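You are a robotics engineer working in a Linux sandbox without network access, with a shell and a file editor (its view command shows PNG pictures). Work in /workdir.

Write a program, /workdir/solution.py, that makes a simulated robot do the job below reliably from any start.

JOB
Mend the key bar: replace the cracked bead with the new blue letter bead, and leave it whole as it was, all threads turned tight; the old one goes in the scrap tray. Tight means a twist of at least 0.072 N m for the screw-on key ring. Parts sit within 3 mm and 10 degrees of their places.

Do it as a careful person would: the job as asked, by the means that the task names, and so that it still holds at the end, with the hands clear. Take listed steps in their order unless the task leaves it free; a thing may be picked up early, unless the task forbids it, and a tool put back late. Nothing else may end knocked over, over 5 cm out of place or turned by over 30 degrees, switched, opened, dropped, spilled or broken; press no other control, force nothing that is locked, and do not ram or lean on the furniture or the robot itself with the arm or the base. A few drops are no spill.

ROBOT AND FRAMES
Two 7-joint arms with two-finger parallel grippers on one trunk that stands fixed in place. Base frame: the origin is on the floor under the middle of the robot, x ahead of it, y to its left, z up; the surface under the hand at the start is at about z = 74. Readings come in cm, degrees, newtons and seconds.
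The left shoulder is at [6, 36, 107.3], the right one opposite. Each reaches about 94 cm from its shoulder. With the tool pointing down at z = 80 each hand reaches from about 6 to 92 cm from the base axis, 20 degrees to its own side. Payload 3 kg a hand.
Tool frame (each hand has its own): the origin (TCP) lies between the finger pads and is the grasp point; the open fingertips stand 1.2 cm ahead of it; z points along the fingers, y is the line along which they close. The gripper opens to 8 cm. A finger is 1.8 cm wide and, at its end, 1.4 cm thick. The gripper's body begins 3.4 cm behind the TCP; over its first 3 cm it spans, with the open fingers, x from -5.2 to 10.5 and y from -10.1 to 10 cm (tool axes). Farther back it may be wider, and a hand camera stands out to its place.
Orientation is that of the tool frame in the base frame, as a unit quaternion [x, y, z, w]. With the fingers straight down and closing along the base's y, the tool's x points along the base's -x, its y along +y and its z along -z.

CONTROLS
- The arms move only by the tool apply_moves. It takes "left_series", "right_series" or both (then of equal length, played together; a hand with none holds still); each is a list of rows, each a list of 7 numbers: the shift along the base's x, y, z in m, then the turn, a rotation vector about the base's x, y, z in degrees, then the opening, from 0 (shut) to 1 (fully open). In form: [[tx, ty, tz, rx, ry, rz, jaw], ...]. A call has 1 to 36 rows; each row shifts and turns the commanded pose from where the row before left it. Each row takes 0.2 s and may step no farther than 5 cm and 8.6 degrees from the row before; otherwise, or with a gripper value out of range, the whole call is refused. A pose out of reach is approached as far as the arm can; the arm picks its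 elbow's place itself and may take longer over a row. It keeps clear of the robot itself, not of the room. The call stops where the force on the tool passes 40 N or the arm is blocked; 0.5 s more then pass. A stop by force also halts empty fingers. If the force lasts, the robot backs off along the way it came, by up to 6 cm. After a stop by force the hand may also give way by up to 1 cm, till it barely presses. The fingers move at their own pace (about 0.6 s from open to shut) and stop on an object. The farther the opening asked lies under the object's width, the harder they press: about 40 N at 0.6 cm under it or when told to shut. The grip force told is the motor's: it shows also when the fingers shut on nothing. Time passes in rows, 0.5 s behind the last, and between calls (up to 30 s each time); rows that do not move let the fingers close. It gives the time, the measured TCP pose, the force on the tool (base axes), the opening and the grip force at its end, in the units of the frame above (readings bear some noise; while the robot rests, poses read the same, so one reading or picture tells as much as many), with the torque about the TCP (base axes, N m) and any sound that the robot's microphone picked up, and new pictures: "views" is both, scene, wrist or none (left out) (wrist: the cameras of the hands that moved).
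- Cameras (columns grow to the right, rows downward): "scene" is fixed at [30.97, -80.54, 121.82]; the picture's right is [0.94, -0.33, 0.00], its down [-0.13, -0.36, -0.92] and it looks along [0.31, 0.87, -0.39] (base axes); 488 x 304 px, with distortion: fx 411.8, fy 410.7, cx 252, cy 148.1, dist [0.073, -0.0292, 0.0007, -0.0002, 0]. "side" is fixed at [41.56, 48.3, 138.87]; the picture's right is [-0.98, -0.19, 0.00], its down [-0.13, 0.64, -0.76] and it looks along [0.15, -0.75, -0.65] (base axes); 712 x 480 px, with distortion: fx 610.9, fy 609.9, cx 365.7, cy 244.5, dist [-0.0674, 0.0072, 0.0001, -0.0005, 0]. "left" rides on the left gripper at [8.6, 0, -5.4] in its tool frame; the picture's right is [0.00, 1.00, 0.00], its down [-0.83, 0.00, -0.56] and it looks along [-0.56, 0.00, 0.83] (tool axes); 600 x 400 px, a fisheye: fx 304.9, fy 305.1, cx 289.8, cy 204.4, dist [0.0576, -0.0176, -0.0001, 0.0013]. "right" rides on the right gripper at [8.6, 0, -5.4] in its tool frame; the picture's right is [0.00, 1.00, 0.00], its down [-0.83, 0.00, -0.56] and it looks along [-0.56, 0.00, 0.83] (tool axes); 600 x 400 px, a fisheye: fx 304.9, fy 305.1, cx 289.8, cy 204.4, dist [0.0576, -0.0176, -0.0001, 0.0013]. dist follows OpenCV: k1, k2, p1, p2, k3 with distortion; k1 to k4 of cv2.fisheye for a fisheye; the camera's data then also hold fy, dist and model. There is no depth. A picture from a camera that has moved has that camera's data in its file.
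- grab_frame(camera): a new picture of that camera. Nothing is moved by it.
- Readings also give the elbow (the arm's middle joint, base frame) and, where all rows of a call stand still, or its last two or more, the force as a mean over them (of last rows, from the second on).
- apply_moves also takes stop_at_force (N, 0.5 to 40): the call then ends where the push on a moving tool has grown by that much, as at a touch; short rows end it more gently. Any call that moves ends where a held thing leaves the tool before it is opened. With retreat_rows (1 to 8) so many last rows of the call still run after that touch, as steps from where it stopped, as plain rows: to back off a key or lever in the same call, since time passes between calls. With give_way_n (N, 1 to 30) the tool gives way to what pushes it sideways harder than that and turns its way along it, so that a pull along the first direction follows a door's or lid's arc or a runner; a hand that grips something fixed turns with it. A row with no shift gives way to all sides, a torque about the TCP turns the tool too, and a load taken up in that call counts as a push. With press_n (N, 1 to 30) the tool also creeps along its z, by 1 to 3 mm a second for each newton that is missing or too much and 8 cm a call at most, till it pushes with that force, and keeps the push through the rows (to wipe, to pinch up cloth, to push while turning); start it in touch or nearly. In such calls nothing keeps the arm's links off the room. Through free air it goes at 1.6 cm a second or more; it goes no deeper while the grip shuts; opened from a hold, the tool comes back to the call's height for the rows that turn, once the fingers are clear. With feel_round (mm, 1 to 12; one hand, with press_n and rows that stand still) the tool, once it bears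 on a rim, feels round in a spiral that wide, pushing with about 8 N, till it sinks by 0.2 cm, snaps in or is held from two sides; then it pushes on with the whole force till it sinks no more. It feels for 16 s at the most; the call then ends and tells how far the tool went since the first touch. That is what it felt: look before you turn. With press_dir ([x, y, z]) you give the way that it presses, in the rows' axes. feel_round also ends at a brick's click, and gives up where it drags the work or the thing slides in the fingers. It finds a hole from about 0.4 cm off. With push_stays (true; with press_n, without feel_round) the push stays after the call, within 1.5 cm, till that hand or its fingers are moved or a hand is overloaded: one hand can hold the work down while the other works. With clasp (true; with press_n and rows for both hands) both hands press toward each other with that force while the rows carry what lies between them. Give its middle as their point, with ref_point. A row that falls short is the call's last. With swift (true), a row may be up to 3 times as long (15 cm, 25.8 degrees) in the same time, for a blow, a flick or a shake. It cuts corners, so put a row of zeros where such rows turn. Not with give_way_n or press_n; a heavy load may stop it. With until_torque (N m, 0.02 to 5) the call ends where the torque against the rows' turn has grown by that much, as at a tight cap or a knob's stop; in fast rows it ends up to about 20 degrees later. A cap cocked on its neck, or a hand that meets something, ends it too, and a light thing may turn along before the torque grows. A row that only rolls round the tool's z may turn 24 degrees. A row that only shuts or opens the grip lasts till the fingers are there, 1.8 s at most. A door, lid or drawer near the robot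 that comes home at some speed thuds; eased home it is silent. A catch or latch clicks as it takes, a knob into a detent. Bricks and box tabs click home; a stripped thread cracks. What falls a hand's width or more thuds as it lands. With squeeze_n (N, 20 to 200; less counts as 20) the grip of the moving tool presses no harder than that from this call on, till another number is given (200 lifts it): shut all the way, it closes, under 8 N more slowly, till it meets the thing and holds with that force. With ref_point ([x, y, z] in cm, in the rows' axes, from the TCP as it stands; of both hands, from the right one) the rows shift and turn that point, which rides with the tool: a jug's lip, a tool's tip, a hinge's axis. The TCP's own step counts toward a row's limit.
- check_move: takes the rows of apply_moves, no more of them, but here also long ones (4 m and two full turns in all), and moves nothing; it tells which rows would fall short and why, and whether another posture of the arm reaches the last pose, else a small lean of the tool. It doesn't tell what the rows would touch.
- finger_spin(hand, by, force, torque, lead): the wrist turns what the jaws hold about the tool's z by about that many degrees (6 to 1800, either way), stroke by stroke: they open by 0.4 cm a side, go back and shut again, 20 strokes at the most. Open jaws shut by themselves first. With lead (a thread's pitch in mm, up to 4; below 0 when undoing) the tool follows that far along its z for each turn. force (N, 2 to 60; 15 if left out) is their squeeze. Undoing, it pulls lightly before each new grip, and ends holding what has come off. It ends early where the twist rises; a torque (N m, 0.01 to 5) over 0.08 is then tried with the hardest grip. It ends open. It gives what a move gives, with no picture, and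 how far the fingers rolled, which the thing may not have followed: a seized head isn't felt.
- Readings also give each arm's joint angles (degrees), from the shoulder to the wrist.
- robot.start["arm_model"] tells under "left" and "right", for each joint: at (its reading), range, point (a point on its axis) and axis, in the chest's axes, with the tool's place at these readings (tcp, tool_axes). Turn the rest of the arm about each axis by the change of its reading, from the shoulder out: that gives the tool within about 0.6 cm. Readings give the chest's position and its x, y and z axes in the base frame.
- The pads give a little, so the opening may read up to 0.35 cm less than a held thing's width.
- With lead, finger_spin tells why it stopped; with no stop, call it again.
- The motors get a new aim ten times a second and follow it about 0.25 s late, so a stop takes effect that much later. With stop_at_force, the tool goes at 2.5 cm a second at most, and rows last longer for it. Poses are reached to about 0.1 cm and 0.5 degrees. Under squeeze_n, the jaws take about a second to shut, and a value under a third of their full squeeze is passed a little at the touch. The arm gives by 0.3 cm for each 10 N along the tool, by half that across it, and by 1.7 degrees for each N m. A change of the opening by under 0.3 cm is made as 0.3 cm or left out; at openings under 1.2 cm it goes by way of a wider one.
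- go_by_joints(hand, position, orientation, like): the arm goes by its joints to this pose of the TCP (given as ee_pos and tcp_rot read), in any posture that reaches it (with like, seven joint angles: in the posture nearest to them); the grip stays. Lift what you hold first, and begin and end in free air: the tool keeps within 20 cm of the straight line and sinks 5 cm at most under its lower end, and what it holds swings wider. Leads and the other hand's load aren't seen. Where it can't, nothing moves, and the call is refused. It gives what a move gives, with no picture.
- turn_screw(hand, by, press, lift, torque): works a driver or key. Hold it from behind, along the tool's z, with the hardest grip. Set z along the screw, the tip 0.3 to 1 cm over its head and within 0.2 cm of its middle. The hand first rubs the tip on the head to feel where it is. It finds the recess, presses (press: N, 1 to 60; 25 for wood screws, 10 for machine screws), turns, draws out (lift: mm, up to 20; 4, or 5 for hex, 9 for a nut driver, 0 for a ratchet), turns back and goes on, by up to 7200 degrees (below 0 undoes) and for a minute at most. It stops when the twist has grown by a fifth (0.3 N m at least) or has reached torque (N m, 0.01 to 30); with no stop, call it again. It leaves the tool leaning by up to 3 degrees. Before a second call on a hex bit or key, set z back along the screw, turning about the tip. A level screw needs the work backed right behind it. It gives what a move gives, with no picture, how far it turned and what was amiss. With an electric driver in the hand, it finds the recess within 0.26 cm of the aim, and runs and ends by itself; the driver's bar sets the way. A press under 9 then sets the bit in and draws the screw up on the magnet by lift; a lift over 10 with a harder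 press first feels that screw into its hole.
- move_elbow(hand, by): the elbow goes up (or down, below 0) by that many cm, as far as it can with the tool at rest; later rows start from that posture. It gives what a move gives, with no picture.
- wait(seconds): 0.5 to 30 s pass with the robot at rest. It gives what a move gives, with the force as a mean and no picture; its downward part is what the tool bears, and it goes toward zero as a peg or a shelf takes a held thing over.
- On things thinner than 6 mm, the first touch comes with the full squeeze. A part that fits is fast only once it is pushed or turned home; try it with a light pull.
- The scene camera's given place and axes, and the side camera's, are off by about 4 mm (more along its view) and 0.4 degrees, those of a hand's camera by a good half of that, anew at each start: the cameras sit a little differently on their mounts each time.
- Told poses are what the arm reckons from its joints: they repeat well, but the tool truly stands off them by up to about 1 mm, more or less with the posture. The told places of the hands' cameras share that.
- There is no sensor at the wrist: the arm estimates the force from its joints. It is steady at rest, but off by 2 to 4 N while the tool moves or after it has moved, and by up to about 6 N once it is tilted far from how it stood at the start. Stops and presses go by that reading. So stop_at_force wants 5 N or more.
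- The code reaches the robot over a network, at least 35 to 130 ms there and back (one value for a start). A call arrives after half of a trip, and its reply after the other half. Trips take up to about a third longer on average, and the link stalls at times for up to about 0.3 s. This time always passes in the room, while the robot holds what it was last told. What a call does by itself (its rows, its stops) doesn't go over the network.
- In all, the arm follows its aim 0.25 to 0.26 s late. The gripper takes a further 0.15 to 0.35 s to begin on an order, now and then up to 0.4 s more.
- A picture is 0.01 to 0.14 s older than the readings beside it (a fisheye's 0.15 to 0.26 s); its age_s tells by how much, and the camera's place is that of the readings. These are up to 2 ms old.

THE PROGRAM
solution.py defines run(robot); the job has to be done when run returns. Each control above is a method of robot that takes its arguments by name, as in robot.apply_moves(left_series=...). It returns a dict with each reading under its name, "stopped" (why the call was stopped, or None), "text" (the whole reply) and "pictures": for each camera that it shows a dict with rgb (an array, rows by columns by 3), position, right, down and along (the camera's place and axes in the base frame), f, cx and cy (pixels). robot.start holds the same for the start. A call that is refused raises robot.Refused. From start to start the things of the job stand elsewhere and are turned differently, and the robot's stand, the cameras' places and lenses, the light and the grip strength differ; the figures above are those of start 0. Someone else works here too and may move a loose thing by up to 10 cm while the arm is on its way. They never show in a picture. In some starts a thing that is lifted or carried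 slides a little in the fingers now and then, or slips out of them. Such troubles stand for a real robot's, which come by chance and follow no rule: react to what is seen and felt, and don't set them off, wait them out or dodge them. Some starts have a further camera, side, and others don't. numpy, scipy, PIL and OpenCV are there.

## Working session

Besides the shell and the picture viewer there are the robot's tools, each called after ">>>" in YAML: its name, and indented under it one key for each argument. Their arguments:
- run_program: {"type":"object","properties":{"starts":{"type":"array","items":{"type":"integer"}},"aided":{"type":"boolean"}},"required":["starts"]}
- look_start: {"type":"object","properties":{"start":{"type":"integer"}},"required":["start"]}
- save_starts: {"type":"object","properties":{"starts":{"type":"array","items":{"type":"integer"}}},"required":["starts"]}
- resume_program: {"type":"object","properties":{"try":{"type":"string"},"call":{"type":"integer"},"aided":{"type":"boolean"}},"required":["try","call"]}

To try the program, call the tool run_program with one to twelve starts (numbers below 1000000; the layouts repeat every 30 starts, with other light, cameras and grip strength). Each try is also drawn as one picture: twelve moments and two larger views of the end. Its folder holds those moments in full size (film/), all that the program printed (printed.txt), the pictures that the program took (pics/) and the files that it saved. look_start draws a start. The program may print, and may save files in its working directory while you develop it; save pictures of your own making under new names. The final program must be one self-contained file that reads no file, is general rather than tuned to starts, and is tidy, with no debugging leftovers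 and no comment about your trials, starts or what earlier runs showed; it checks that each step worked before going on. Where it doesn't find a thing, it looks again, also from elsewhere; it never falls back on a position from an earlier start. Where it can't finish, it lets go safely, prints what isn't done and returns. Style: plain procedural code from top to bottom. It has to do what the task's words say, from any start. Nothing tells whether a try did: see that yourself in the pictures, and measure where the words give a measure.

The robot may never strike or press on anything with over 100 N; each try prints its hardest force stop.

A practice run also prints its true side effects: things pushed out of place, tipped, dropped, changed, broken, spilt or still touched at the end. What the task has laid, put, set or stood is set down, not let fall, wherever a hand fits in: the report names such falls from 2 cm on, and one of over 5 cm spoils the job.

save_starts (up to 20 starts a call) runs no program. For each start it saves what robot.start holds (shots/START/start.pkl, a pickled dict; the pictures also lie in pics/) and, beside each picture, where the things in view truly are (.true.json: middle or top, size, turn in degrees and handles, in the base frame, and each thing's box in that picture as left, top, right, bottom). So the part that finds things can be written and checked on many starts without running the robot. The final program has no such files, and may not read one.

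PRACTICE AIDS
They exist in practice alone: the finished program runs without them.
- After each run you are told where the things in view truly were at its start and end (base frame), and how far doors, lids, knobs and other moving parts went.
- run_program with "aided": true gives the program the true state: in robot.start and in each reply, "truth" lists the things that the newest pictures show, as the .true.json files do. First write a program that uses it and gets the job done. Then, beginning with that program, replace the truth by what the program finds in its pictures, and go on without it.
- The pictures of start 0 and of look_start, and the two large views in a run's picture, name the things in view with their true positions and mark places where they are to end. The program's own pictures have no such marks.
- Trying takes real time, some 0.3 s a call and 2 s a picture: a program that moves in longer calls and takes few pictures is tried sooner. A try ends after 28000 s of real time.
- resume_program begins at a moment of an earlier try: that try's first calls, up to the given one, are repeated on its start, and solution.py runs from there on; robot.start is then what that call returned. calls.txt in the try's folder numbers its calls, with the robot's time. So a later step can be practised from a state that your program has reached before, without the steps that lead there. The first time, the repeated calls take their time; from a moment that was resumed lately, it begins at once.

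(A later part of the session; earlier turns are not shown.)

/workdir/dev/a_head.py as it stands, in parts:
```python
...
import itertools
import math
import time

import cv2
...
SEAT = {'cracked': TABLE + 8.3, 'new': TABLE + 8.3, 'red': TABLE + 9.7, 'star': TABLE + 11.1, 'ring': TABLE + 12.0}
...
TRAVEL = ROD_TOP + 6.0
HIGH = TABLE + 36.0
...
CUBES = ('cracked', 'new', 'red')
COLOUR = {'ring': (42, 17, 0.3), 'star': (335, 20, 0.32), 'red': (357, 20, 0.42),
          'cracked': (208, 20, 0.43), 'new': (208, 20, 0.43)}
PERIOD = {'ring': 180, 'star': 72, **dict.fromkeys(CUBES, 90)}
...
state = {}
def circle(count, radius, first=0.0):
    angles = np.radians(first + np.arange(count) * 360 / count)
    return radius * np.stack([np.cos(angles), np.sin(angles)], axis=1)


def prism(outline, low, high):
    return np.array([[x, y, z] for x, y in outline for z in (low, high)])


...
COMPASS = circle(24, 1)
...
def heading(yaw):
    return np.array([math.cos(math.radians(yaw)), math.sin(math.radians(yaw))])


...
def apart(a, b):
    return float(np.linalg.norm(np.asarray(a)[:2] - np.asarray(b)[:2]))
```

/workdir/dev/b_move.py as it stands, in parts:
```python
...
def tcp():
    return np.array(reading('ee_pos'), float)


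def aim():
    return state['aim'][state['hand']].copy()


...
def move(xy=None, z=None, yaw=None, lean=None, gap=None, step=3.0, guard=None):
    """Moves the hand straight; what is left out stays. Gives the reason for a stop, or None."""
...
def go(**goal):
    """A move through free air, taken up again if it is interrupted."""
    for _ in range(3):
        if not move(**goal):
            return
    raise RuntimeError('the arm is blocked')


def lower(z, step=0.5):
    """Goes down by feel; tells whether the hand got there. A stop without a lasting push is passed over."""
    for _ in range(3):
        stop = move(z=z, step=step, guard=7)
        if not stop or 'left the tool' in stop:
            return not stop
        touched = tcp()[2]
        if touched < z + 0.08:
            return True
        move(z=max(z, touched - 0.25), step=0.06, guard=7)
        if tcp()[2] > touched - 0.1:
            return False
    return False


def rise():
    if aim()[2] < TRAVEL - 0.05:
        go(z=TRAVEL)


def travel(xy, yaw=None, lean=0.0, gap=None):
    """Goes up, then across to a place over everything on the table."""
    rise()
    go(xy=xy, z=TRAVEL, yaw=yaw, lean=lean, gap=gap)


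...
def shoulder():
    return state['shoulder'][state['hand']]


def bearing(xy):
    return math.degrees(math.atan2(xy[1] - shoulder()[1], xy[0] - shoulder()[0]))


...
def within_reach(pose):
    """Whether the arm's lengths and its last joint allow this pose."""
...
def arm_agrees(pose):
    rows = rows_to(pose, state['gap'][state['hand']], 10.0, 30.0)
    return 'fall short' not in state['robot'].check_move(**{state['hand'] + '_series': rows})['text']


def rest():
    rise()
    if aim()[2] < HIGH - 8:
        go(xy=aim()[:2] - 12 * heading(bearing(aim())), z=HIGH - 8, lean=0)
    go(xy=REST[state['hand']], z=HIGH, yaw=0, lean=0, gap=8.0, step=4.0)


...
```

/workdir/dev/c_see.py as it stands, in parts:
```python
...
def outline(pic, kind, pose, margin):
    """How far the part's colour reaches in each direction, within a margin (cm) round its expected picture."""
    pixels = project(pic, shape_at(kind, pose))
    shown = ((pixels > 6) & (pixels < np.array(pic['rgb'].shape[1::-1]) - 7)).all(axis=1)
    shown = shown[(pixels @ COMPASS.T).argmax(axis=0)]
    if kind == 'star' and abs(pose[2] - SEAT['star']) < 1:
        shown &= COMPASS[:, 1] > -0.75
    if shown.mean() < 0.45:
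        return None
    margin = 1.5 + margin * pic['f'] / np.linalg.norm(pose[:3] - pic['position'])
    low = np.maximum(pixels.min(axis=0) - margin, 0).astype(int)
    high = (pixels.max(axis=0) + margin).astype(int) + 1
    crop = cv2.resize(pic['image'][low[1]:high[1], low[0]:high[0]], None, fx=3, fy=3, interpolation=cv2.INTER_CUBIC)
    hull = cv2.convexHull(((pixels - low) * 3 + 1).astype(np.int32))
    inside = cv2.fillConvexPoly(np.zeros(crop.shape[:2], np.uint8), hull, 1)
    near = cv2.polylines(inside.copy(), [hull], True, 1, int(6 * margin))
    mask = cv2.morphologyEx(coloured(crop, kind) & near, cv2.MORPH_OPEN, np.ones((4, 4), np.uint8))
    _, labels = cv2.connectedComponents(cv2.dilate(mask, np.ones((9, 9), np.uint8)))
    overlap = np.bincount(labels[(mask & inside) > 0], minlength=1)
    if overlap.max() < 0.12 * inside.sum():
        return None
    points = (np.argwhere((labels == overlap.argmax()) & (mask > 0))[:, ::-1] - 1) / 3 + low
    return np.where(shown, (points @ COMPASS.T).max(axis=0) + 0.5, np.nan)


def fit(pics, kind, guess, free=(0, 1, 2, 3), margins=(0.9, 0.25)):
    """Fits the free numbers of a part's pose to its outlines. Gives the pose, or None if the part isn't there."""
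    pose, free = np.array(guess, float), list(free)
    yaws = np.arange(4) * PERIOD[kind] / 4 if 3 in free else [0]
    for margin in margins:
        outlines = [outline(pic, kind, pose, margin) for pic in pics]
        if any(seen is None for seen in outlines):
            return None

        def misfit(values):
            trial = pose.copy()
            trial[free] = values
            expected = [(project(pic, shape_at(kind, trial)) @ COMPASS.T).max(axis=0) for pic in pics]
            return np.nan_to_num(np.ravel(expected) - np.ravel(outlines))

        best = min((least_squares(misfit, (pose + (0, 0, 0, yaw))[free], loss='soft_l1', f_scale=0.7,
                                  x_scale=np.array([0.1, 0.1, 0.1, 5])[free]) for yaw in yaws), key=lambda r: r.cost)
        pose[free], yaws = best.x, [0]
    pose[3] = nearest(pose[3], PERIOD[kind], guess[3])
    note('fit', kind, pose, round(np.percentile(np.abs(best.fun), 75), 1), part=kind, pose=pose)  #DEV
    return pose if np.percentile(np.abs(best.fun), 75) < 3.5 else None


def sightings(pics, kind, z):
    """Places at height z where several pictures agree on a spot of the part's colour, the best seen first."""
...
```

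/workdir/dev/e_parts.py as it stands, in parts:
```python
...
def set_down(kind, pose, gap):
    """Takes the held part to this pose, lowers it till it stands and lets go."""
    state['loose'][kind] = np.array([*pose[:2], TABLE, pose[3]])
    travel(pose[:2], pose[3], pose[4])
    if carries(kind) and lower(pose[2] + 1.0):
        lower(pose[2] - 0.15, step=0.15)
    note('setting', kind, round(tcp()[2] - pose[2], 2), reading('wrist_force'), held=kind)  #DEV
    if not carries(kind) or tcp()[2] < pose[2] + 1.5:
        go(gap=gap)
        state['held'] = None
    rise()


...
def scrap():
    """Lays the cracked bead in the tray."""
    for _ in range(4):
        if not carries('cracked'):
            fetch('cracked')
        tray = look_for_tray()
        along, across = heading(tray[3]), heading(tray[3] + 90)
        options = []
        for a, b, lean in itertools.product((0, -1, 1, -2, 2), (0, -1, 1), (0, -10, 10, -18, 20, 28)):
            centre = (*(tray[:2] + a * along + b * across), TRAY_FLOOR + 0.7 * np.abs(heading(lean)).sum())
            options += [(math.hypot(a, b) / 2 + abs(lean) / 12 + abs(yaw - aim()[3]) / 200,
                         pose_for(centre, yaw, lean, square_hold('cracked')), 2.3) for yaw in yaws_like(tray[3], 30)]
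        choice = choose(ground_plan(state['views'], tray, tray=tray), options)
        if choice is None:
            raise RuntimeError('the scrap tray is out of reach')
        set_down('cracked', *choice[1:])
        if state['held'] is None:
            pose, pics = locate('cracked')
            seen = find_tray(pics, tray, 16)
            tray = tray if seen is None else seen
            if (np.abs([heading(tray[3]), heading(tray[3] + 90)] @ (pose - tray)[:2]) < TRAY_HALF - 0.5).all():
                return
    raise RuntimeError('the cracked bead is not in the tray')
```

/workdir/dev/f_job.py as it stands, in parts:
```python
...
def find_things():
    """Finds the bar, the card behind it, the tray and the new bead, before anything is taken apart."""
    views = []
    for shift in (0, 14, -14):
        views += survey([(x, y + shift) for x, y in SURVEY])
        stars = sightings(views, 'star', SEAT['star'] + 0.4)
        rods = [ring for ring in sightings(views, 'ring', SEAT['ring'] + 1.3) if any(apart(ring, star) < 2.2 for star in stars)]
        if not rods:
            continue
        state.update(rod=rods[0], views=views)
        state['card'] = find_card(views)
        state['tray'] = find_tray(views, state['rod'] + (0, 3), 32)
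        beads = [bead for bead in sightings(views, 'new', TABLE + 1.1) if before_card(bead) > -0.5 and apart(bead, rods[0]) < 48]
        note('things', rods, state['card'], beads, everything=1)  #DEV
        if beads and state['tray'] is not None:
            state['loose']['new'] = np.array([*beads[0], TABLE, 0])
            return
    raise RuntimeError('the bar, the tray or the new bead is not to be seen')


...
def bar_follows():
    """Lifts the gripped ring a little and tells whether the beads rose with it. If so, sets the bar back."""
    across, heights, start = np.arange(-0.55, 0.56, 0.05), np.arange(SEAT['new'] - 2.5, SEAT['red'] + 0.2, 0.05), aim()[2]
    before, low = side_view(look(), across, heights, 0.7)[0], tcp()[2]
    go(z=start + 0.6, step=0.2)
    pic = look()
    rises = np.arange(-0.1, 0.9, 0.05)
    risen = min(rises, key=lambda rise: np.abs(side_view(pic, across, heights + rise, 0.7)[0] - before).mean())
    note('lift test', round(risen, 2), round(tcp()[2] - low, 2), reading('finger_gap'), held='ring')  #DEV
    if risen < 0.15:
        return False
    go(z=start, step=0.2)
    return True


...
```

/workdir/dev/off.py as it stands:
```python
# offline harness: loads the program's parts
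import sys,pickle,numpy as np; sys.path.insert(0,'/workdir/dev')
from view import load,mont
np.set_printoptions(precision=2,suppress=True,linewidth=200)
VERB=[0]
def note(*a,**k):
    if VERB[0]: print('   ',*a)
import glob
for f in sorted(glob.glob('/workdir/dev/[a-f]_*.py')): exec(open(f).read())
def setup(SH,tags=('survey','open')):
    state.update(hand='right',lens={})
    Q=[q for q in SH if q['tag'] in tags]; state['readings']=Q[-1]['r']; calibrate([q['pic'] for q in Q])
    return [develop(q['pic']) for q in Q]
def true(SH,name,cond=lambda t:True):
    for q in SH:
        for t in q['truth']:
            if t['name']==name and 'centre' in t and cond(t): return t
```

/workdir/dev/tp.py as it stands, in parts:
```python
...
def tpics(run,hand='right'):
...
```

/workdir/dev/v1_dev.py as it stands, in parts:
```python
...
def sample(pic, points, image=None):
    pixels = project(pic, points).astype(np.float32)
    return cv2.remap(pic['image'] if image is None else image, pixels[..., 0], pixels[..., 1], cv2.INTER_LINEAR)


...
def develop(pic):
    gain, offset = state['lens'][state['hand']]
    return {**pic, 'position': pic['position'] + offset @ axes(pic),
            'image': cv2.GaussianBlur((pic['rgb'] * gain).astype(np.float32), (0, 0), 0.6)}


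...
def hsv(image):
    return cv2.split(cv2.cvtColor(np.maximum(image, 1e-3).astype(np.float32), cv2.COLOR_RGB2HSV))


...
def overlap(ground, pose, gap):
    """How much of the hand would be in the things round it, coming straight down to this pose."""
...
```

View /workdir/v/a.png

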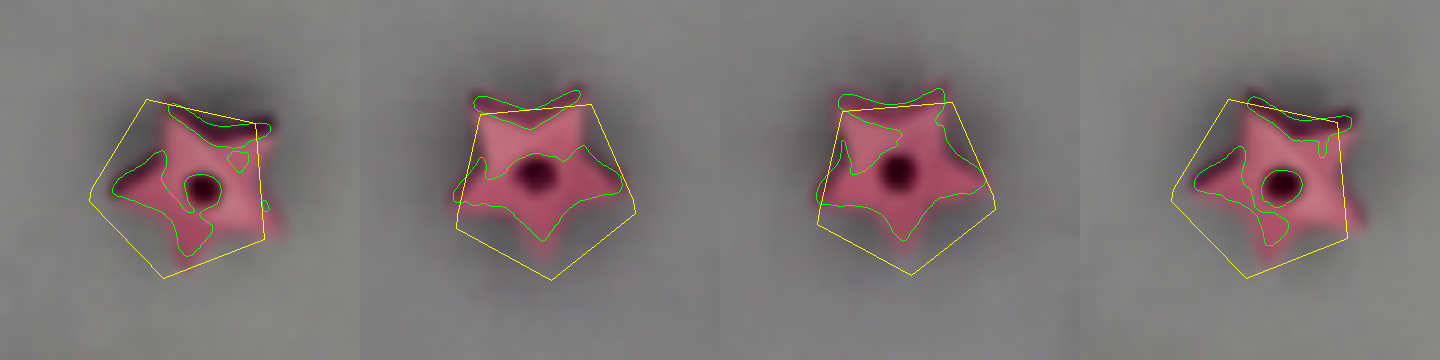

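```bash
cd /workdir && cat > dev/t7.py <<'E'
exec(open('/workdir/dev/tp.py').read())
import matplotlib; 
E
python3 - <<'E'
exec(open('/workdir/dev/tp.py').read())
W=np.zeros((2,400,720,3),np.float32)
ims=[]
for run in sorted(os.path.basename(d) for d in glob.glob('runs/01[12]_*')):
    P=tpics(run)
    for ki,kind in enumerate(('star','red')):
        poses=[]
        for l in open(f'runs/{run}/log.txt'):
            if f'fit {kind} ' in l and 'ERR' in l:
                n=[float(x) for x in re.findall(r'-?\d+\.?\d*',l.split(kind)[1])]
                if n[2]<76: poses.append(np.array(n[:4])-n[5:9])
        if not poses: continue
        pose=poses[-1]
        for k,p in P.items():
            d=develop(p); dist=np.linalg.norm(d['position']-pose[:3])
            if dist>28 or abs(apart(d['position'],pose)-8.6)>1.2: continue
            if kind=='star': pts=prism(pose[:2]+np.vstack([circle(20,.42),circle(20,.55),circle(5,.8,pose[3]-90)]),74.7,74.7)
            else: pts=prism(pose[:2]+np.vstack([circle(20,.42),circle(20,.55)]),75.4,75.4)
            h,s,v=hsv(sample(d,pts[None])+.1); h=((h+180)%360-180)[0]; s=s[0]
            if np.median(s)<.25: continue
            print(run,kind,k,round(dist),np.percentile(h,[5,50,95]).round(),np.percentile(s,[5,50,95]).round(2),np.percentile(v,[5,50,95]).round(2))
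E
```

```text
011_start0 star 167 12 [-85. -28. -22.] [0.24 0.54 0.75] [0.15 0.25 0.49]
011_start0 star 168 12 [-76. -27. -23.] [0.21 0.57 0.75] [0.15 0.25 0.46]
011_start0 star 242 26 [-17. -13.  -9.] [0.37 0.44 0.49] [1.23 1.4  1.5 ]
011_start0 star 267 26 [-16. -13.  -8.] [0.37 0.45 0.5 ] [1.26 1.42 1.57]
011_start0 star 347 26 [-17. -13.  -9.] [0.4  0.45 0.51] [1.23 1.39 1.5 ]
011_start0 star 349 26 [-18. -16. -12.] [0.42 0.5  0.55] [0.9  1.13 1.29]
011_start0 star 354 14 [-21. -19. -17.] [0.5  0.55 0.58] [0.87 0.98 1.1 ]
011_start0 star 356 14 [-20. -18. -17.] [0.52 0.55 0.6 ] [0.89 1.08 1.17]
011_start0 star 364 11 [-24. -23. -21.] [0.63 0.67 0.72] [0.43 0.56 0.74]
011_start0 red 192 12 [-102.   -3.    3.] [0.03 0.51 0.73] [0.19 0.37 0.74]
011_start0 red 307 26 [-6. -4. -1.] [0.36 0.69 0.75] [0.96 1.22 1.35]
011_start0 red 309 26 [-7. -5. -4.] [0.69 0.77 0.84] [1.04 1.14 1.24]
011_start0 red 314 14 [-8. -8. -7.] [0.7  0.83 0.85] [0.77 0.86 0.96]
011_start0 red 316 14 [-21.  -7.  -5.] [0.09 0.81 0.85] [0.51 0.9  0.99]
011_start0 red 322 11 [-95.  -3.  -0.] [0.05 0.63 0.73] [0.23 0.37 0.62]
011_start5 star 164 11 [-30. -26. -23.] [0.62 0.69 0.72] [0.34 0.56 0.72]
011_start5 star 219 26 [-15. -14.  -8.] [0.38 0.48 0.5 ] [1.3  1.42 1.61]
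011_start5 star 326 25 [-17. -15. -12.] [0.39 0.47 0.51] [1.14 1.35 1.54]
011_start5 star 328 25 [-23. -17. -15.] [0.21 0.48 0.62] [0.76 1.18 1.31]
011_start5 star 333 13 [-20. -19. -15.] [0.47 0.53 0.56] [0.94 1.04 1.13]
011_start5 star 335 13 [-27. -21. -18.] [0.55 0.6  0.66] [0.56 0.96 1.05]
011_start5 star 347 11 [-33. -26. -21.] [0.61 0.7  0.73] [0.28 0.51 0.68]
011_start5 red 187 11 [-15.  -7.  -6.] [0.2  0.67 0.79] [0.29 0.42 0.61]
011_start5 red 205 26 [-7. -4. -1.] [0.48 0.71 0.79] [1.02 1.2  1.31]
011_start5 red 217 26 [-7. -5. -1.] [0.46 0.71 0.78] [1.14 1.31 1.44]
011_start5 red 277 25 [-6. -4. -2.] [0.55 0.67 0.74] [1.04 1.17 1.27]
011_start5 red 280 25 [-9. -7. -5.] [0.28 0.75 0.81] [0.84 1.03 1.15]
011_start5 red 285 14 [-24.  -9.  -8.] [0.27 0.83 0.84] [0.66 0.97 1.08]
011_start5 red 287 14 [-9. -9. -7.] [0.44 0.81 0.85] [0.9  0.95 1.02]
011_start5 red 299 11 [-9. -6. -5.] [0.28 0.71 0.8 ] [0.24 0.44 0.59]
012_start17 star 177 11 [-28. -25. -19.] [0.54 0.67 0.72] [0.33 0.44 0.62]
012_start17 star 355 26 [-18. -15. -11.] [0.32 0.45 0.51] [0.95 1.29 1.47]
012_start17 star 357 26 [-21. -16. -15.] [0.24 0.49 0.65] [0.64 1.15 1.3 ]
012_start17 star 362 14 [-20. -18. -14.] [0.43 0.55 0.59] [0.85 1.04 1.1 ]
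012_start17 star 364 14 [-23. -21. -19.] [0.53 0.59 0.65] [0.63 0.84 0.93]
012_start17 star 370 11 [-29. -24. -19.] [0.54 0.68 0.73] [0.26 0.42 0.55]
012_start17 red 204 11 [-26.  -3.  -2.] [0.07 0.63 0.69] [0.27 0.35 0.68]
012_start17 red 315 26 [-6. -4. -2.] [0.22 0.69 0.78] [0.84 1.1  1.28]
012_start17 red 317 26 [-7. -6. -4.] [0.41 0.75 0.82] [0.72 1.03 1.15]
012_start17 red 323 14 [-22.  -8.  -6.] [0.19 0.81 0.83] [0.64 0.87 0.96]
012_start17 red 325 14 [-7. -7. -6.] [0.2  0.8  0.83] [0.58 0.83 0.88]
012_start17 red 330 11 [-7. -4. -3.] [0.14 0.62 0.7 ] [0.25 0.35 0.66]
012_start19 star 173 11 [-29. -25. -19.] [0.53 0.67 0.71] [0.28 0.46 0.56]
012_start19 star 345 25 [-16. -14. -10.] [0.39 0.44 0.49] [1.1  1.24 1.4 ]
012_start19 star 347 25 [-22. -16. -15.] [0.25 0.47 0.67] [0.64 1.07 1.23]
012_start19 star 352 13 [-19. -17. -15.] [0.39 0.5  0.55] [0.85 0.92 1.  ]
012_start19 star 354 13 [-24. -20. -18.] [0.53 0.56 0.62] [0.68 0.93 0.97]
012_start19 star 362 11 [-30. -25. -19.] [0.52 0.66 0.7 ] [0.32 0.47 0.55]
012_start19 red 200 11 [-7. -5. -1.] [0.54 0.7  0.77] [0.34 0.41 0.52]
012_start19 red 299 25 [-4. -2.  0.] [0.54 0.63 0.7 ] [1.12 1.28 1.34]
012_start19 red 301 25 [-7. -6. -2.] [0.46 0.75 0.79] [1.03 1.24 1.32]
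012_start19 red 306 14 [-8. -7. -6.] [0.61 0.8  0.82] [0.8  0.92 1.  ]
012_start19 red 308 14 [-7. -6. -4.] [0.46 0.74 0.79] [0.8  0.9  0.95]
012_start19 red 320 11 [-5. -3.  5.] [0.29 0.65 0.73] [0.26 0.38 0.71]
012_start9 star 164 11 [-28. -26. -20.] [0.53 0.65 0.7 ] [0.29 0.44 0.57]
012_start9 star 231 26 [-22. -14.  -8.] [0.3  0.43 0.58] [0.64 1.12 1.32]
012_start9 star 355 26 [-18. -15. -10.] [0.23 0.42 0.5 ] [0.72 1.18 1.3 ]
012_start9 star 357 26 [-22. -16. -14.] [0.2  0.48 0.67] [0.58 1.12 1.25]
012_start9 star 370 26 [-19. -16. -15.] [0.24 0.47 0.63] [0.62 1.11 1.27]
012_start9 star 372 26 [-16. -14.  -8.] [0.22 0.42 0.51] [0.67 1.19 1.32]
012_start9 star 385 26 [-20. -16. -15.] [0.25 0.47 0.66] [0.7  1.19 1.34]
012_start9 star 387 26 [-17. -14. -10.] [0.25 0.43 0.49] [0.76 1.33 1.44]
012_start9 star 392 14 [-22. -18. -15.] [0.37 0.52 0.63] [0.58 0.88 1.04]
012_start9 star 394 14 [-21. -19. -17.] [0.38 0.54 0.65] [0.63 0.91 1.  ]
012_start9 star 405 11 [-28. -26. -18.] [0.46 0.65 0.68] [0.25 0.39 0.51]
012_start9 red 187 11 [-8. -6. -0.] [0.09 0.64 0.75] [0.29 0.39 0.81]
012_start9 red 307 26 [-5. -3.  0.] [0.44 0.66 0.73] [0.94 1.2  1.35]
012_start9 red 309 26 [-8. -6. -3.] [0.26 0.74 0.81] [0.74 1.12 1.27]
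012_start9 red 314 14 [-27.  -9.  -6.] [0.09 0.81 0.83] [0.56 0.75 0.86]
012_start9 red 316 14 [-9. -7. -5.] [0.24 0.77 0.82] [0.66 0.86 0.98]
012_start9 red 324 11 [-10.  -7.  -3.] [0.08 0.62 0.74] [0.21 0.39 0.79]
```

```bash
cd /workdir && python3 - <<'E'
import re
def sub(f,a,b):
    s=open(f).read(); assert s.count(a)==1,(f,a,s.count(a)); open(f,'w').write(s.replace(a,b))
sub('dev/a_head.py',"""'star': (335, 20, 0.32), 'red': (357, 20, 0.42),
          'cracked'""","""'star': (341, 22, 0.28), 'star over red': (335, 20, 0.32),
          'red': (357, 20, 0.42), 'cracked'""")
sub('dev/a_head.py',"import math\n","import math\nimport re\n")
sub('dev/b_move.py',"""        move(z=max(z, touched - 0.25), step=0.06, guard=7)
        if tcp()[2] > touched - 0.1:""","""        move(z=max(z, touched - 0.4), step=0.07, guard=7)
        if tcp()[2] > touched - 0.12:""")
sub('dev/b_move.py','''def travel(xy, yaw=None, lean=0.0, gap=None):
    """Goes up, then across to a place over everything on the table."""
    rise()
    go(xy=xy, z=TRAVEL, yaw=yaw, lean=lean, gap=gap)
''','''def drawn_in(xy):
    return shoulder()[:2] + min(apart(xy, shoulder()), 72) * heading(bearing(xy))


def travel(xy, yaw, lean=0.0, gap=None):
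    """Goes up, then across to a place over everything on the table. At the edge of its reach the hand turns farther in."""
    rise()
    if not all(within_reach(pose) for pose in np.linspace(aim(), [*xy, TRAVEL, yaw, lean], 12)):
        go(xy=drawn_in(aim()))
        go(xy=drawn_in(xy), z=TRAVEL, yaw=yaw, lean=lean, gap=gap)
    go(xy=xy, z=TRAVEL, yaw=yaw, lean=lean, gap=gap)
''')
sub('dev/b_move.py','''    return 'fall short' not in state['robot'].check_move(**{state['hand'] + '_series': rows})['text']
''','''    short = re.search(r'fall short: row ([\\d, ]+)', state['robot'].check_move(**{state['hand'] + '_series': rows})['text'])
    return not short or int(short[1].split(',')[-1]) < len(rows)
''')
sub('dev/b_move.py','''    if aim()[2] < HIGH - 8:
        go(xy=aim()[:2] - 12 * heading(bearing(aim())), z=HIGH - 8, lean=0)
''','''    if aim()[2] < HIGH - 8:
        go(xy=drawn_in(aim()) - 4 * heading(bearing(aim())), z=HIGH - 8)
''')
sub('dev/c_see.py','''    if kind == 'star' and abs(pose[2] - SEAT['star']) < 1:
        shown &= COMPASS[:, 1] > -0.75
''','''    if kind == 'star' and abs(pose[2] - SEAT['star']) < 1:
        kind, shown = 'star over red', shown & (COMPASS[:, 1] > -0.75)
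''')
sub('dev/c_see.py','''    overlap = np.bincount(labels[(mask & inside) > 0], minlength=1)
    if overlap.max() < 0.12 * inside.sum():
        return None
    points = (np.argwhere((labels == overlap.argmax()) & (mask > 0))[:, ::-1] - 1) / 3 + low
''','''    covered = np.bincount(labels[(mask & inside) > 0], minlength=labels.max() + 1)
    if covered.sum() < 0.12 * inside.sum():
        return None
    points = (np.argwhere((covered > 0.15 * covered.max())[labels] & (mask > 0))[:, ::-1] - 1) / 3 + low
''')
sub('dev/c_see.py',"np.percentile(np.abs(best.fun), 75) < 3.5 else","np.percentile(np.abs(best.fun), 75) < 4.5 else")
sub('dev/e_parts.py',"lower(pose[2] - 0.15, step=0.15)","lower(pose[2] - 0.15, step=0.1)")
sub('dev/e_parts.py',"(0, -1, 1, -2, 2), (0, -1, 1), (0, -10, 10, -18, 20, 28)","(0, -1, 1, -2, 2, -3, 3), (0, -1, 1, -2, 2), (0, -10, 10, -18, 20, 28, 36)")
sub('dev/f_job.py',"sightings(views, 'star', SEAT","sightings(views, 'star over red', SEAT")
sub('dev/f_job.py',"if risen < 0.15:","if risen < 0.6 * (tcp()[2] - low):")
E
./build.sh dev; python3 - <<'E'
exec(open('/workdir/dev/tp.py').read())
VERB[0]=1
P=tpics('012_start16')
for ks,g in (((240,242),(73.7,-4,74.4,0)),((279,281),(57.5,.4,74.4,0))): fit([develop(P[k]) for k in ks],'new',g)
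P=tpics('012_start9')
for ks in ((355,357),(370,372),(385,387),(392,394)): fit([develop(P[k]) for k in ks],'star',(63.7,-7.9,74.4,0))
E
```

```text
1169 solution.py
    fit new [ 73.81  -4.    73.76 -29.77] 1.6
    fit new [57.51  0.42 73.83 14.69] 1.5
    fit star [63.44 -7.97 73.92 23.38] 0.8
    fit star [63.48 -7.96 73.8  23.3 ] 0.6
    fit star [63.46 -7.95 73.89 23.72] 0.7
    fit star [63.45 -7.99 74.04 23.82] 1.3
```

>>> run_program:
  starts: [3,4,6,7,11,14,16,12,13,18]
  aided: true

```text
start 3: the program ran to its end; ended at 731 s after 519 calls; force stops 0; side effects: none; picture: runs/015_start3/film.png
truly, at the start (base frame, cm): flower bead middle [78.5, -6.5, 77.6], turned -90.0 degrees; letter bead middle [78.5, -6.5, 78.8], turned -90.0 degrees; letter bead middle [78.5, -6.5, 80.2], turned -90.0 degrees; letter bead middle [78.5, -6.5, 81.6], turned -90.0 degrees; letter bead middle [87.9, -7.6, 74.7], turned -20.0 degrees; letter bead middle [78.5, -6.5, 84.4], turned -90.0 degrees; star bead middle [78.6, -6.5, 85.5], turned -90.0 degrees; screw-on key ring middle [78.5, -6.6, 88.0], turned -90.0 degrees; cracked bead middle [78.5, -6.5, 83.0], turned -90.0 degrees; scrap tray top [75.2, 2.6, 74.4], turned 38.0 degrees; capsule cup middle [65.5, -44.0, 75.3], turned -90.0 degrees; capsule cup middle [64.5, -52.5, 75.3], turned -90.0 degrees; scrap tray middle [75.2, 2.6, 75.1], turned 38.0 degrees; capsule cup middle [75.0, -44.0, 75.3], turned -90.0 degrees; spare bead middle [75.5, -28.8, 75.6], turned -86.0 degrees; felt bead board middle [75.5, -26.5, 74.5], turned -90.0 degrees
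truly, at the end (base frame, cm): flower bead middle [78.5, -6.6, 77.6], turned -92.0 degrees; letter bead middle [78.5, -6.6, 78.8], turned -92.0 degrees; letter bead middle [78.5, -6.6, 80.2], turned -92.0 degrees; letter bead middle [78.5, -6.6, 81.6], turned -92.0 degrees; letter bead middle [78.5, -6.6, 83.0], turned -88.0 degrees; letter bead middle [78.5, -6.6, 84.4], turned -90.0 degrees; star bead middle [78.6, -6.6, 85.5], turned -90.0 degrees; screw-on key ring middle [78.5, -6.6, 88.0], turned -87.0 degrees; cracked bead middle [75.1, 2.6, 75.1], turned 160.0 degrees; scrap tray top [75.2, 2.6, 74.4], turned 38.0 degrees; capsule cup middle [65.5, -44.0, 75.3], turned -90.0 degrees; capsule cup middle [64.5, -52.5, 75.3], turned -90.0 degrees
The key bar is mended.

start 4: the program ran to its end; ended at 730 s after 541 calls; force stops 0; side effects: none; picture: runs/015_start4/film.png
truly, at the start (base frame, cm): flower bead middle [78.5, -1.5, 77.6], turned -90.0 degrees; letter bead middle [78.5, -1.5, 78.8], turned -90.0 degrees; letter bead middle [78.5, -1.5, 80.2], turned -90.0 degrees; letter bead middle [78.5, -1.5, 81.6], turned -90.0 degrees; letter bead middle [81.3, -19.4, 75.6], turned 5.0 degrees; letter bead middle [78.5, -1.5, 84.4], turned -90.0 degrees; star bead middle [78.6, -1.5, 85.5], turned -90.0 degrees; screw-on key ring middle [78.5, -1.6, 88.0], turned -90.0 degrees; cracked bead middle [78.5, -1.5, 83.0], turned -90.0 degrees; scrap tray top [76.5, 18.5, 74.4], turned -90.0 degrees; capsule cup middle [65.5, -39.0, 75.3], turned -90.0 degrees; spare bead middle [71.3, -21.8, 75.6], turned -112.0 degrees; capsule cup middle [75.0, -39.0, 75.3], turned -90.0 degrees; capsule cup middle [64.5, -47.5, 75.3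], turned -90.0 degrees; felt bead board middle [72.3, -19.7, 74.5], turned -116.0 degrees; capsule cup middle [74.0, -47.5, 75.3], turned -90.0 degrees
truly, at the end (base frame, cm): flower bead middle [78.4, -1.5, 77.6], turned -91.0 degrees; letter bead middle [78.4, -1.5, 78.8], turned -91.0 degrees; letter bead middle [78.4, -1.5, 80.2], turned -91.0 degrees; letter bead middle [78.4, -1.5, 81.6], turned -91.0 degrees; letter bead middle [78.5, -1.5, 83.0], turned 89.0 degrees; letter bead middle [78.5, -1.5, 84.4], turned -93.0 degrees; star bead middle [78.4, -1.6, 85.5], turned -52.0 degrees; screw-on key ring middle [78.5, -1.5, 88.0], turned 92.0 degrees; cracked bead middle [75.3, 16.3, 75.1], turned 33.0 degrees; scrap tray top [76.3, 18.2, 74.4], turned -87.0 degrees; capsule cup middle [65.5, -39.0, 75.3], turned -90.0 degrees; capsule cup middle [64.5, -47.5, 75.3], turned -90.0 degrees
The key bar is mended.

start 6: the program ran to its end; ended at 789 s after 574 calls; force stops 1, the hardest at 40 N; side effects: none; picture: runs/015_start6/film.png
truly, at the start (base frame, cm): bead bar middle [78.5, -6.5, 81.0], turned -90.0 degrees; flower bead middle [78.5, -6.5, 77.6], turned -90.0 degrees; letter bead middle [78.5, -6.5, 78.8], turned -90.0 degrees; letter bead middle [78.5, -6.5, 80.2], turned -90.0 degrees; letter bead middle [78.5, -6.5, 81.6], turned -90.0 degrees; letter bead middle [90.8, -15.8, 74.7], turned -104.0 degrees; letter bead middle [78.5, -6.5, 84.4], turned -90.0 degrees; star bead middle [78.6, -6.5, 85.5], turned -90.0 degrees; screw-on key ring middle [78.5, -6.6, 88.0], turned -90.0 degrees; cracked bead middle [78.5, -6.5, 83.0], turned -90.0 degrees; scrap tray top [85.3, -1.1, 74.4], turned 98.0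 degrees; spare bead middle [75.5, -28.8, 75.6], turned -86.0 degrees; capsule cup middle [65.5, -44.0, 75.3], turned -90.0 degrees; felt bead board middle [75.5, -26.5, 74.5], turned -90.0 degrees; spare bead middle [75.5, -19.6, 75.6], turned -89.0 degrees; capsule cup middle [75.0, -44.0, 75.3], turned -90.0 degrees
truly, at the end (base frame, cm): bead bar middle [78.5, -6.5, 81.0], turned -90.0 degrees; flower bead middle [78.5, -6.6, 77.6], turned -59.0 degrees; letter bead middle [78.6, -6.5, 78.8], turned -56.0 degrees; letter bead middle [78.6, -6.5, 80.2], turned -56.0 degrees; letter bead middle [78.6, -6.5, 81.6], turned -53.0 degrees; letter bead middle [78.6, -6.6, 83.0], turned -92.0 degrees; letter bead middle [78.6, -6.6, 84.4], turned -96.0 degrees; star bead middle [78.7, -6.5, 85.5], turned -82.0 degrees; screw-on key ring middle [74.7, -6.9, 76.0], turned 161.0 degrees; cracked bead middle [84.0, -1.3, 75.1], turned 40.0 degrees; scrap tray top [85.3, -1.1, 74.4], turned 98.0 degrees; capsule cup middle [65.5, -44.0, 75.3], turned -90.0 degrees; capsule cup middle [64.5, -52.5, 75.3], turned -90.0 degrees
Stopped: the key ring could not be picked up.
Not done: screw the key ring on tight.

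start 7: the program ran to its end; ended at 699 s after 494 calls; force stops 1, the hardest at 40 N; side effects: none; picture: runs/015_start7/film.png
truly, at the start (base frame, cm): bead bar middle [68.5, -21.5, 81.0], turned -90.0 degrees; flower bead middle [68.5, -21.5, 77.6], turned -90.0 degrees; letter bead middle [68.5, -21.5, 78.8], turned -90.0 degrees; letter bead middle [68.5, -21.5, 80.2], turned -90.0 degrees; letter bead middle [68.5, -21.5, 81.6], turned -90.0 degrees; letter bead middle [58.1, -17.5, 74.7], turned 67.0 degrees; letter bead middle [68.5, -21.5, 84.4], turned -90.0 degrees; star bead middle [68.6, -21.5, 85.5], turned -90.0 degrees; screw-on key ring middle [68.5, -21.6, 88.0], turned -90.0 degrees; cracked bead middle [68.5, -21.5, 83.0], turned -90.0 degrees; scrap tray top [66.5, -1.5, 74.4], turned -90.0 degrees; spare bead middle [65.5, -43.8, 75.6], turned -86.0 degrees; spare bead middle [65.5, -34.6, 75.6], turned -89.0 degrees; felt bead board middle [65.5, -41.5, 74.5], turned -90.0 degrees; capsule cup middle [55.5, -59.0, 75.3], turned -90.0 degrees; scrap tray middle [66.5, -1.5, 75.1], turned -90.0 degrees
truly, at the end (base frame, cm): bead bar middle [68.5, -21.5, 81.0], turned -91.0 degrees; flower bead middle [68.5, -21.5, 77.6], turned -91.0 degrees; letter bead middle [68.5, -21.5, 78.8], turned -91.0 degrees; letter bead middle [68.5, -21.5, 80.2], turned -91.0 degrees; letter bead middle [68.5, -21.5, 81.6], turned -91.0 degrees; letter bead middle [68.6, -21.5, 83.0], turned 89.0 degrees; letter bead middle [68.5, -21.5, 84.4], turned -92.0 degrees; star bead middle [68.6, -21.5, 85.5], turned -90.0 degrees; screw-on key ring middle [68.5, -21.5, 88.0], turned -90.0 degrees; cracked bead middle [66.5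, -1.5, 75.1], turned 180.0 degrees; scrap tray top [66.5, -1.5, 74.4], turned -90.0 degrees; spare bead middle [65.5, -34.6, 75.6], turned -89.0 degrees; spare bead middle [65.5, -43.8, 75.6], turned -86.0 degrees; felt bead board middle [65.5, -41.5, 74.5], turned -90.0 degrees; capsule cup middle [55.5, -59.0, 75.3], turned -90.0 degrees
The key bar is mended.

start 11: the program ran to its end; ended at 746 s after 539 calls; force stops 0; side effects: none; picture: runs/015_start11/film.png
truly, at the start (base frame, cm): bead bar middle [73.5, -6.5, 81.0], turned -90.0 degrees; flower bead middle [73.5, -6.5, 77.6], turned -90.0 degrees; letter bead middle [73.5, -6.5, 78.8], turned -90.0 degrees; letter bead middle [73.5, -6.5, 80.2], turned -90.0 degrees; letter bead middle [73.5, -6.5, 81.6], turned -90.0 degrees; letter bead middle [87.1, -0.8, 74.7], turned -139.0 degrees; letter bead middle [73.5, -6.5, 84.4], turned -90.0 degrees; star bead middle [73.6, -6.5, 85.5], turned -90.0 degrees; screw-on key ring middle [73.5, -6.6, 88.0], turned -90.0 degrees; cracked bead middle [73.5, -6.5, 83.0], turned -90.0 degrees; scrap tray top [71.5, 13.5, 74.4], turned -90.0 degrees; spare bead middle [70.5, -19.6, 75.6], turned -89.0 degrees; spare bead middle [70.5, -28.8, 75.6], turned -86.0 degrees; felt bead board middle [70.5, -26.5, 74.5], turned -90.0 degrees; capsule cup middle [60.5, -44.0, 75.3], turned -90.0 degrees; scrap tray middle [71.5, 13.5, 75.1], turned -90.0 degrees
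truly, at the end (base frame, cm): bead bar middle [73.5, -6.5, 81.0], turned -92.0 degrees; flower bead middle [73.5, -6.5, 77.6], turned -91.0 degrees; letter bead middle [73.5, -6.5, 78.8], turned -91.0 degrees; letter bead middle [73.5, -6.5, 80.2], turned -91.0 degrees; letter bead middle [73.5, -6.5, 81.6], turned -91.0 degrees; letter bead middle [73.6, -6.6, 83.0], turned 179.0 degrees; letter bead middle [73.5, -6.5, 84.4], turned -92.0 degrees; star bead middle [73.6, -6.5, 85.5], turned -78.0 degrees; screw-on key ring middle [73.5, -6.6, 88.0], turned -89.0 degrees; cracked bead middle [71.5, 13.4, 75.1], turned -179.0 degrees; scrap tray top [71.5, 13.5, 74.4], turned -90.0 degrees; capsule cup middle [60.5, -44.0, 75.3], turned -90.0 degrees; capsule cup middle [59.5, -52.5, 75.3], turned -90.0 degrees
The key bar is mended.

start 14: the program ran to its end; ended at 984 s after 660 calls; force stops 1, the hardest at 40 N; side effects: none; picture: runs/015_start14/film.png
truly, at the start (base frame, cm): bead bar middle [73.5, -1.5, 81.0], turned -90.0 degrees; flower bead middle [73.5, -1.5, 77.6], turned -90.0 degrees; letter bead middle [73.5, -1.5, 78.8], turned -90.0 degrees; letter bead middle [73.5, -1.5, 80.2], turned -90.0 degrees; letter bead middle [73.5, -1.5, 81.6], turned -90.0 degrees; letter bead middle [83.3, 3.5, 74.7], turned -137.0 degrees; letter bead middle [73.5, -1.5, 84.4], turned -90.0 degrees; star bead middle [73.6, -1.5, 85.5], turned -90.0 degrees; screw-on key ring middle [73.5, -1.6, 88.0], turned -90.0 degrees; cracked bead middle [73.5, -1.5, 83.0], turned -90.0 degrees; scrap tray top [71.5, 18.5, 74.4], turned -90.0 degrees; spare bead middle [70.5, -14.6, 75.6], turned -89.0 degrees; spare bead middle [70.5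, -23.8, 75.6], turned -86.0 degrees; felt bead board middle [70.5, -21.5, 74.5], turned -90.0 degrees; capsule cup middle [60.5, -39.0, 75.3], turned -90.0 degrees; scrap tray middle [71.5, 18.5, 75.1], turned -90.0 degrees
truly, at the end (base frame, cm): bead bar middle [73.5, -1.5, 81.0], turned -91.0 degrees; flower bead middle [73.5, -1.5, 77.6], turned -91.0 degrees; letter bead middle [73.5, -1.5, 78.8], turned -91.0 degrees; letter bead middle [73.5, -1.5, 80.2], turned -91.0 degrees; letter bead middle [73.5, -1.5, 81.6], turned -92.0 degrees; letter bead middle [73.5, -1.5, 83.0], turned -88.0 degrees; letter bead middle [73.5, -1.5, 84.4], turned -88.0 degrees; star bead middle [73.6, -1.6, 85.5], turned -102.0 degrees; screw-on key ring middle [73.5, -1.6, 88.0], turned -89.0 degrees; cracked bead middle [71.4, 18.7, 75.1], turned -150.0 degrees; scrap tray top [71.6, 18.5, 74.4], turned -90.0 degrees; capsule cup middle [60.5, -39.0, 75.3], turned -90.0 degrees; capsule cup middle [59.5, -47.5, 75.3], turned -90.0 degrees; capsule cup middle [70.0, -39.0, 75.3], turned -90.0 degrees
The key bar is mended.

start 16: the program ran to its end; ended at 363 s after 288 calls; force stops 0; side effects: none; picture: runs/015_start16/film.png
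truly, at the start (base frame, cm): bead bar middle [68.5, -6.5, 81.0], turned -90.0 degrees; flower bead middle [68.5, -6.5, 77.6], turned -90.0 degrees; letter bead middle [68.5, -6.5, 78.8], turned -90.0 degrees; letter bead middle [68.5, -6.5, 80.2], turned -90.0 degrees; letter bead middle [68.5, -6.5, 81.6], turned -90.0 degrees; letter bead middle [73.7, -4.0, 74.7], turned 67.0 degrees; letter bead middle [68.5, -6.5, 84.4], turned -90.0 degrees; star bead middle [68.6, -6.5, 85.5], turned -90.0 degrees; screw-on key ring middle [68.5, -6.6, 88.0], turned -90.0 degrees; cracked bead middle [68.5, -6.5, 83.0], turned -90.0 degrees; scrap tray top [66.5, 13.5, 74.4], turned -90.0 degrees; spare bead middle [65.5, -28.8, 75.6], turned -86.0 degrees; scrap tray middle [66.5, 13.5, 75.1], turned -90.0 degrees; spare bead middle [65.5, -19.6, 75.6], turned -89.0 degrees; felt bead board middle [65.5, -26.5, 74.5], turned -90.0 degrees; capsule cup middle [55.5, -44.0, 75.3], turned -90.0 degrees
truly, at the end (base frame, cm): bead bar middle [68.5, -6.5, 81.0], turned -86.0 degrees; flower bead middle [68.5, -6.5, 77.6], turned -86.0 degrees; letter bead middle [68.5, -6.5, 78.8], turned -86.0 degrees; letter bead middle [68.5, -6.5, 80.2], turned -86.0 degrees; letter bead middle [68.5, -6.5, 81.6], turned -86.0 degrees; letter bead middle [7.9, -19.2, 5.3], turned 34.0 degrees; letter bead middle [61.2, 4.5, 74.7], turned -87.0 degrees; star bead middle [55.7, -7.1, 74.4], turned -86.0 degrees; screw-on key ring middle [66.6, 2.2, 74.6], turned -165.0 degrees; cracked bead middle [66.5, 13.7, 75.1], turned 180.0 degrees; scrap tray top [66.5, 13.6, 74.4], turned -90.0 degrees; capsule cup middle [55.5, -44.0, 75.3], turned -90.0 degrees; capsule cup middle [54.5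, -52.5, 75.3], turned -90.0 degrees; spare bead middle [65.5, -28.8, 75.6], turned -86.0 degrees; capsule cup middle [65.0, -44.0, 75.3], turned -90.0 degrees; felt bead board middle [65.5, -26.5, 74.5], turned -90.0 degrees
Stopped: the new bead is not to be found.
Not done: thread the new bead; put the red bead back; put the star bead back; screw the key ring on tight.

start 12: the program ran to its end; ended at 168 s after 140 calls; force stops 0; side effects: kb ring is still touched; picture: runs/015_start12/film.png
truly, at the start (base frame, cm): flower bead middle [63.5, -16.5, 77.6], turned -90.0 degrees; letter bead middle [63.5, -16.5, 78.8], turned -90.0 degrees; letter bead middle [63.5, -16.5, 80.2], turned -90.0 degrees; letter bead middle [63.5, -16.5, 81.6], turned -90.0 degrees; letter bead middle [71.6, -17.7, 74.7], turned 71.0 degrees; letter bead middle [63.5, -16.5, 84.4], turned -90.0 degrees; star bead middle [63.6, -16.5, 85.5], turned -90.0 degrees; screw-on key ring middle [63.5, -16.6, 88.0], turned -90.0 degrees; cracked bead middle [63.5, -16.5, 83.0], turned -90.0 degrees; scrap tray top [61.5, 3.5, 74.4], turned -90.0 degrees; spare bead middle [60.5, -38.8, 75.6], turned -86.0 degrees; capsule cup middle [50.5, -54.0, 75.3], turned -90.0 degrees; spare bead middle [60.5, -29.6, 75.6], turned -89.0 degrees; felt bead board middle [60.5, -36.5, 74.5], turned -90.0 degrees; capsule cup middle [60.0, -54.0, 75.3], turned -90.0 degrees; capsule cup middle [49.5, -62.5, 75.3], turned -90.0 degrees
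truly, at the end (base frame, cm): bead bar middle [50.7, -10.6, 85.2], turned -91.0 degrees; flower bead middle [50.5, -10.6, 81.8], turned -91.0 degrees; letter bead middle [50.6, -10.6, 83.0], turned -91.0 degrees; letter bead middle [50.6, -10.6, 84.4], turned -91.0 degrees; letter bead middle [50.7, -10.6, 85.8], turned -91.0 degrees; letter bead middle [71.6, -17.7, 74.7], turned 71.0 degrees; letter bead middle [50.8, -10.5, 88.6], turned -91.0 degrees; star bead middle [51.0, -10.5, 89.7], turned -91.0 degrees; screw-on key ring middle [50.9, -10.5, 92.6], turned 170.0 degrees; cracked bead middle [50.7, -10.6, 87.2], turned -91.0 degrees; scrap tray top [61.5, 3.5, 74.4], turned -90.0 degrees; scrap tray middle [61.5, 3.5, 75.1], turned -90.0 degrees; spare bead middle [60.5, -29.6, 75.6], turned -89.0 degrees; felt bead board middle [60.5, -36.5, 74.5], turned -90.0 degrees; spare bead middle [60.5, -38.8, 75.6], turned -86.0 degrees; leaflet middle [91.4, -9.7, 87.3], turned -94.0 degrees
Stopped: the key ring could not be put down.
Stopped: the key ring could not be put down.
Not done: take the cracked bead off; lay it in the scrap tray; thread the new bead; put the red bead back; put the star bead back; screw the key ring on tight.

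start 13: the program ran to its end; ended at 654 s after 479 calls; force stops 0; side effects: none; picture: runs/015_start13/film.png
truly, at the start (base frame, cm): bead bar middle [73.5, -1.5, 81.0], turned -90.0 degrees; flower bead middle [73.5, -1.5, 77.6], turned -90.0 degrees; letter bead middle [73.5, -1.5, 78.8], turned -90.0 degrees; letter bead middle [73.5, -1.5, 80.2], turned -90.0 degrees; letter bead middle [73.5, -1.5, 81.6], turned -90.0 degrees; letter bead middle [64.6, -8.2, 74.7], turned 110.0 degrees; letter bead middle [73.5, -1.5, 84.4], turned -90.0 degrees; star bead middle [73.6, -1.5, 85.5], turned -90.0 degrees; screw-on key ring middle [73.5, -1.6, 88.0], turned -90.0 degrees; cracked bead middle [73.5, -1.5, 83.0], turned -90.0 degrees; scrap tray top [71.5, 18.5, 74.4], turned -90.0 degrees; scrap tray middle [71.5, 18.5, 75.1], turned -90.0 degrees; spare bead middle [70.5, -14.6, 75.6], turned -89.0 degrees; spare bead middle [70.5, -23.8, 75.6], turned -86.0 degrees; felt bead board middle [70.5, -21.5, 74.5], turned -90.0 degrees; capsule cup middle [60.5, -39.0, 75.3], turned -90.0 degrees
truly, at the end (base frame, cm): bead bar middle [73.5, -1.5, 81.0], turned -92.0 degrees; flower bead middle [73.5, -1.5, 77.6], turned -92.0 degrees; letter bead middle [73.5, -1.5, 78.8], turned -92.0 degrees; letter bead middle [73.5, -1.5, 80.2], turned -92.0 degrees; letter bead middle [73.5, -1.5, 81.6], turned -92.0 degrees; letter bead middle [73.5, -1.5, 83.0], turned 89.0 degrees; letter bead middle [73.5, -1.5, 84.4], turned -90.0 degrees; star bead middle [73.6, -1.5, 85.5], turned -77.0 degrees; screw-on key ring middle [73.5, -1.5, 88.0], turned -93.0 degrees; cracked bead middle [69.2, 18.2, 75.1], turned 173.0 degrees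; scrap tray top [71.5, 18.5, 74.4], turned -90.0 degrees; capsule cup middle [60.5, -39.0, 75.3], turned -90.0 degrees; capsule cup middle [59.5, -47.5, 75.3], turned -90.0 degrees; capsule cup middle [70.0, -39.0, 75.3], turned -90.0 degrees
The key bar is mended.

start 18: the program ran to its end; ended at 661 s after 486 calls; force stops 1, the hardest at 40 N; side effects: none; picture: runs/015_start18/film.png
truly, at the start (base frame, cm): bead bar middle [73.5, -1.5, 81.0], turned -90.0 degrees; flower bead middle [73.5, -1.5, 77.6], turned -90.0 degrees; letter bead middle [73.5, -1.5, 78.8], turned -90.0 degrees; letter bead middle [73.5, -1.5, 80.2], turned -90.0 degrees; letter bead middle [73.5, -1.5, 81.6], turned -90.0 degrees; letter bead middle [63.5, -3.1, 74.7], turned -93.0 degrees; letter bead middle [73.5, -1.5, 84.4], turned -90.0 degrees; star bead middle [73.6, -1.5, 85.5], turned -90.0 degrees; screw-on key ring middle [73.5, -1.6, 88.0], turned -90.0 degrees; cracked bead middle [73.5, -1.5, 83.0], turned -90.0 degrees; scrap tray top [71.5, 18.5, 74.4], turned -90.0 degrees; scrap tray middle [71.5, 18.5, 75.1], turned -90.0 degrees; capsule cup middle [60.5, -39.0, 75.3], turned -90.0 degrees; spare bead middle [70.5, -23.8, 75.6], turned -86.0 degrees; felt bead board middle [70.5, -21.5, 74.5], turned -90.0 degrees; spare bead middle [70.5, -14.6, 75.6], turned -89.0 degrees
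truly, at the end (base frame, cm): bead bar middle [73.5, -1.5, 81.0], turned -92.0 degrees; flower bead middle [73.4, -1.5, 77.6], turned -93.0 degrees; letter bead middle [73.4, -1.5, 78.8], turned -93.0 degrees; letter bead middle [73.4, -1.5, 80.2], turned -93.0 degrees; letter bead middle [73.5, -1.5, 81.6], turned -93.0 degrees; letter bead middle [73.4, -1.5, 83.0], turned -94.0 degrees; letter bead middle [73.4, -1.5, 84.4], turned -95.0 degrees; star bead middle [73.6, -1.5, 85.5], turned -92.0 degrees; screw-on key ring middle [73.5, -1.6, 88.0], turned -85.0 degrees; cracked bead middle [71.4, 18.8, 75.1], turned -150.0 degrees; scrap tray top [71.5, 18.5, 74.4], turned -90.0 degrees; capsule cup middle [60.5, -39.0, 75.3], turned -90.0 degrees; capsule cup middle [59.5, -47.5, 75.3], turned -90.0 degrees; capsule cup middle [70.0, -39.0, 75.3], turned -90.0 degrees
The key bar is mended.
```

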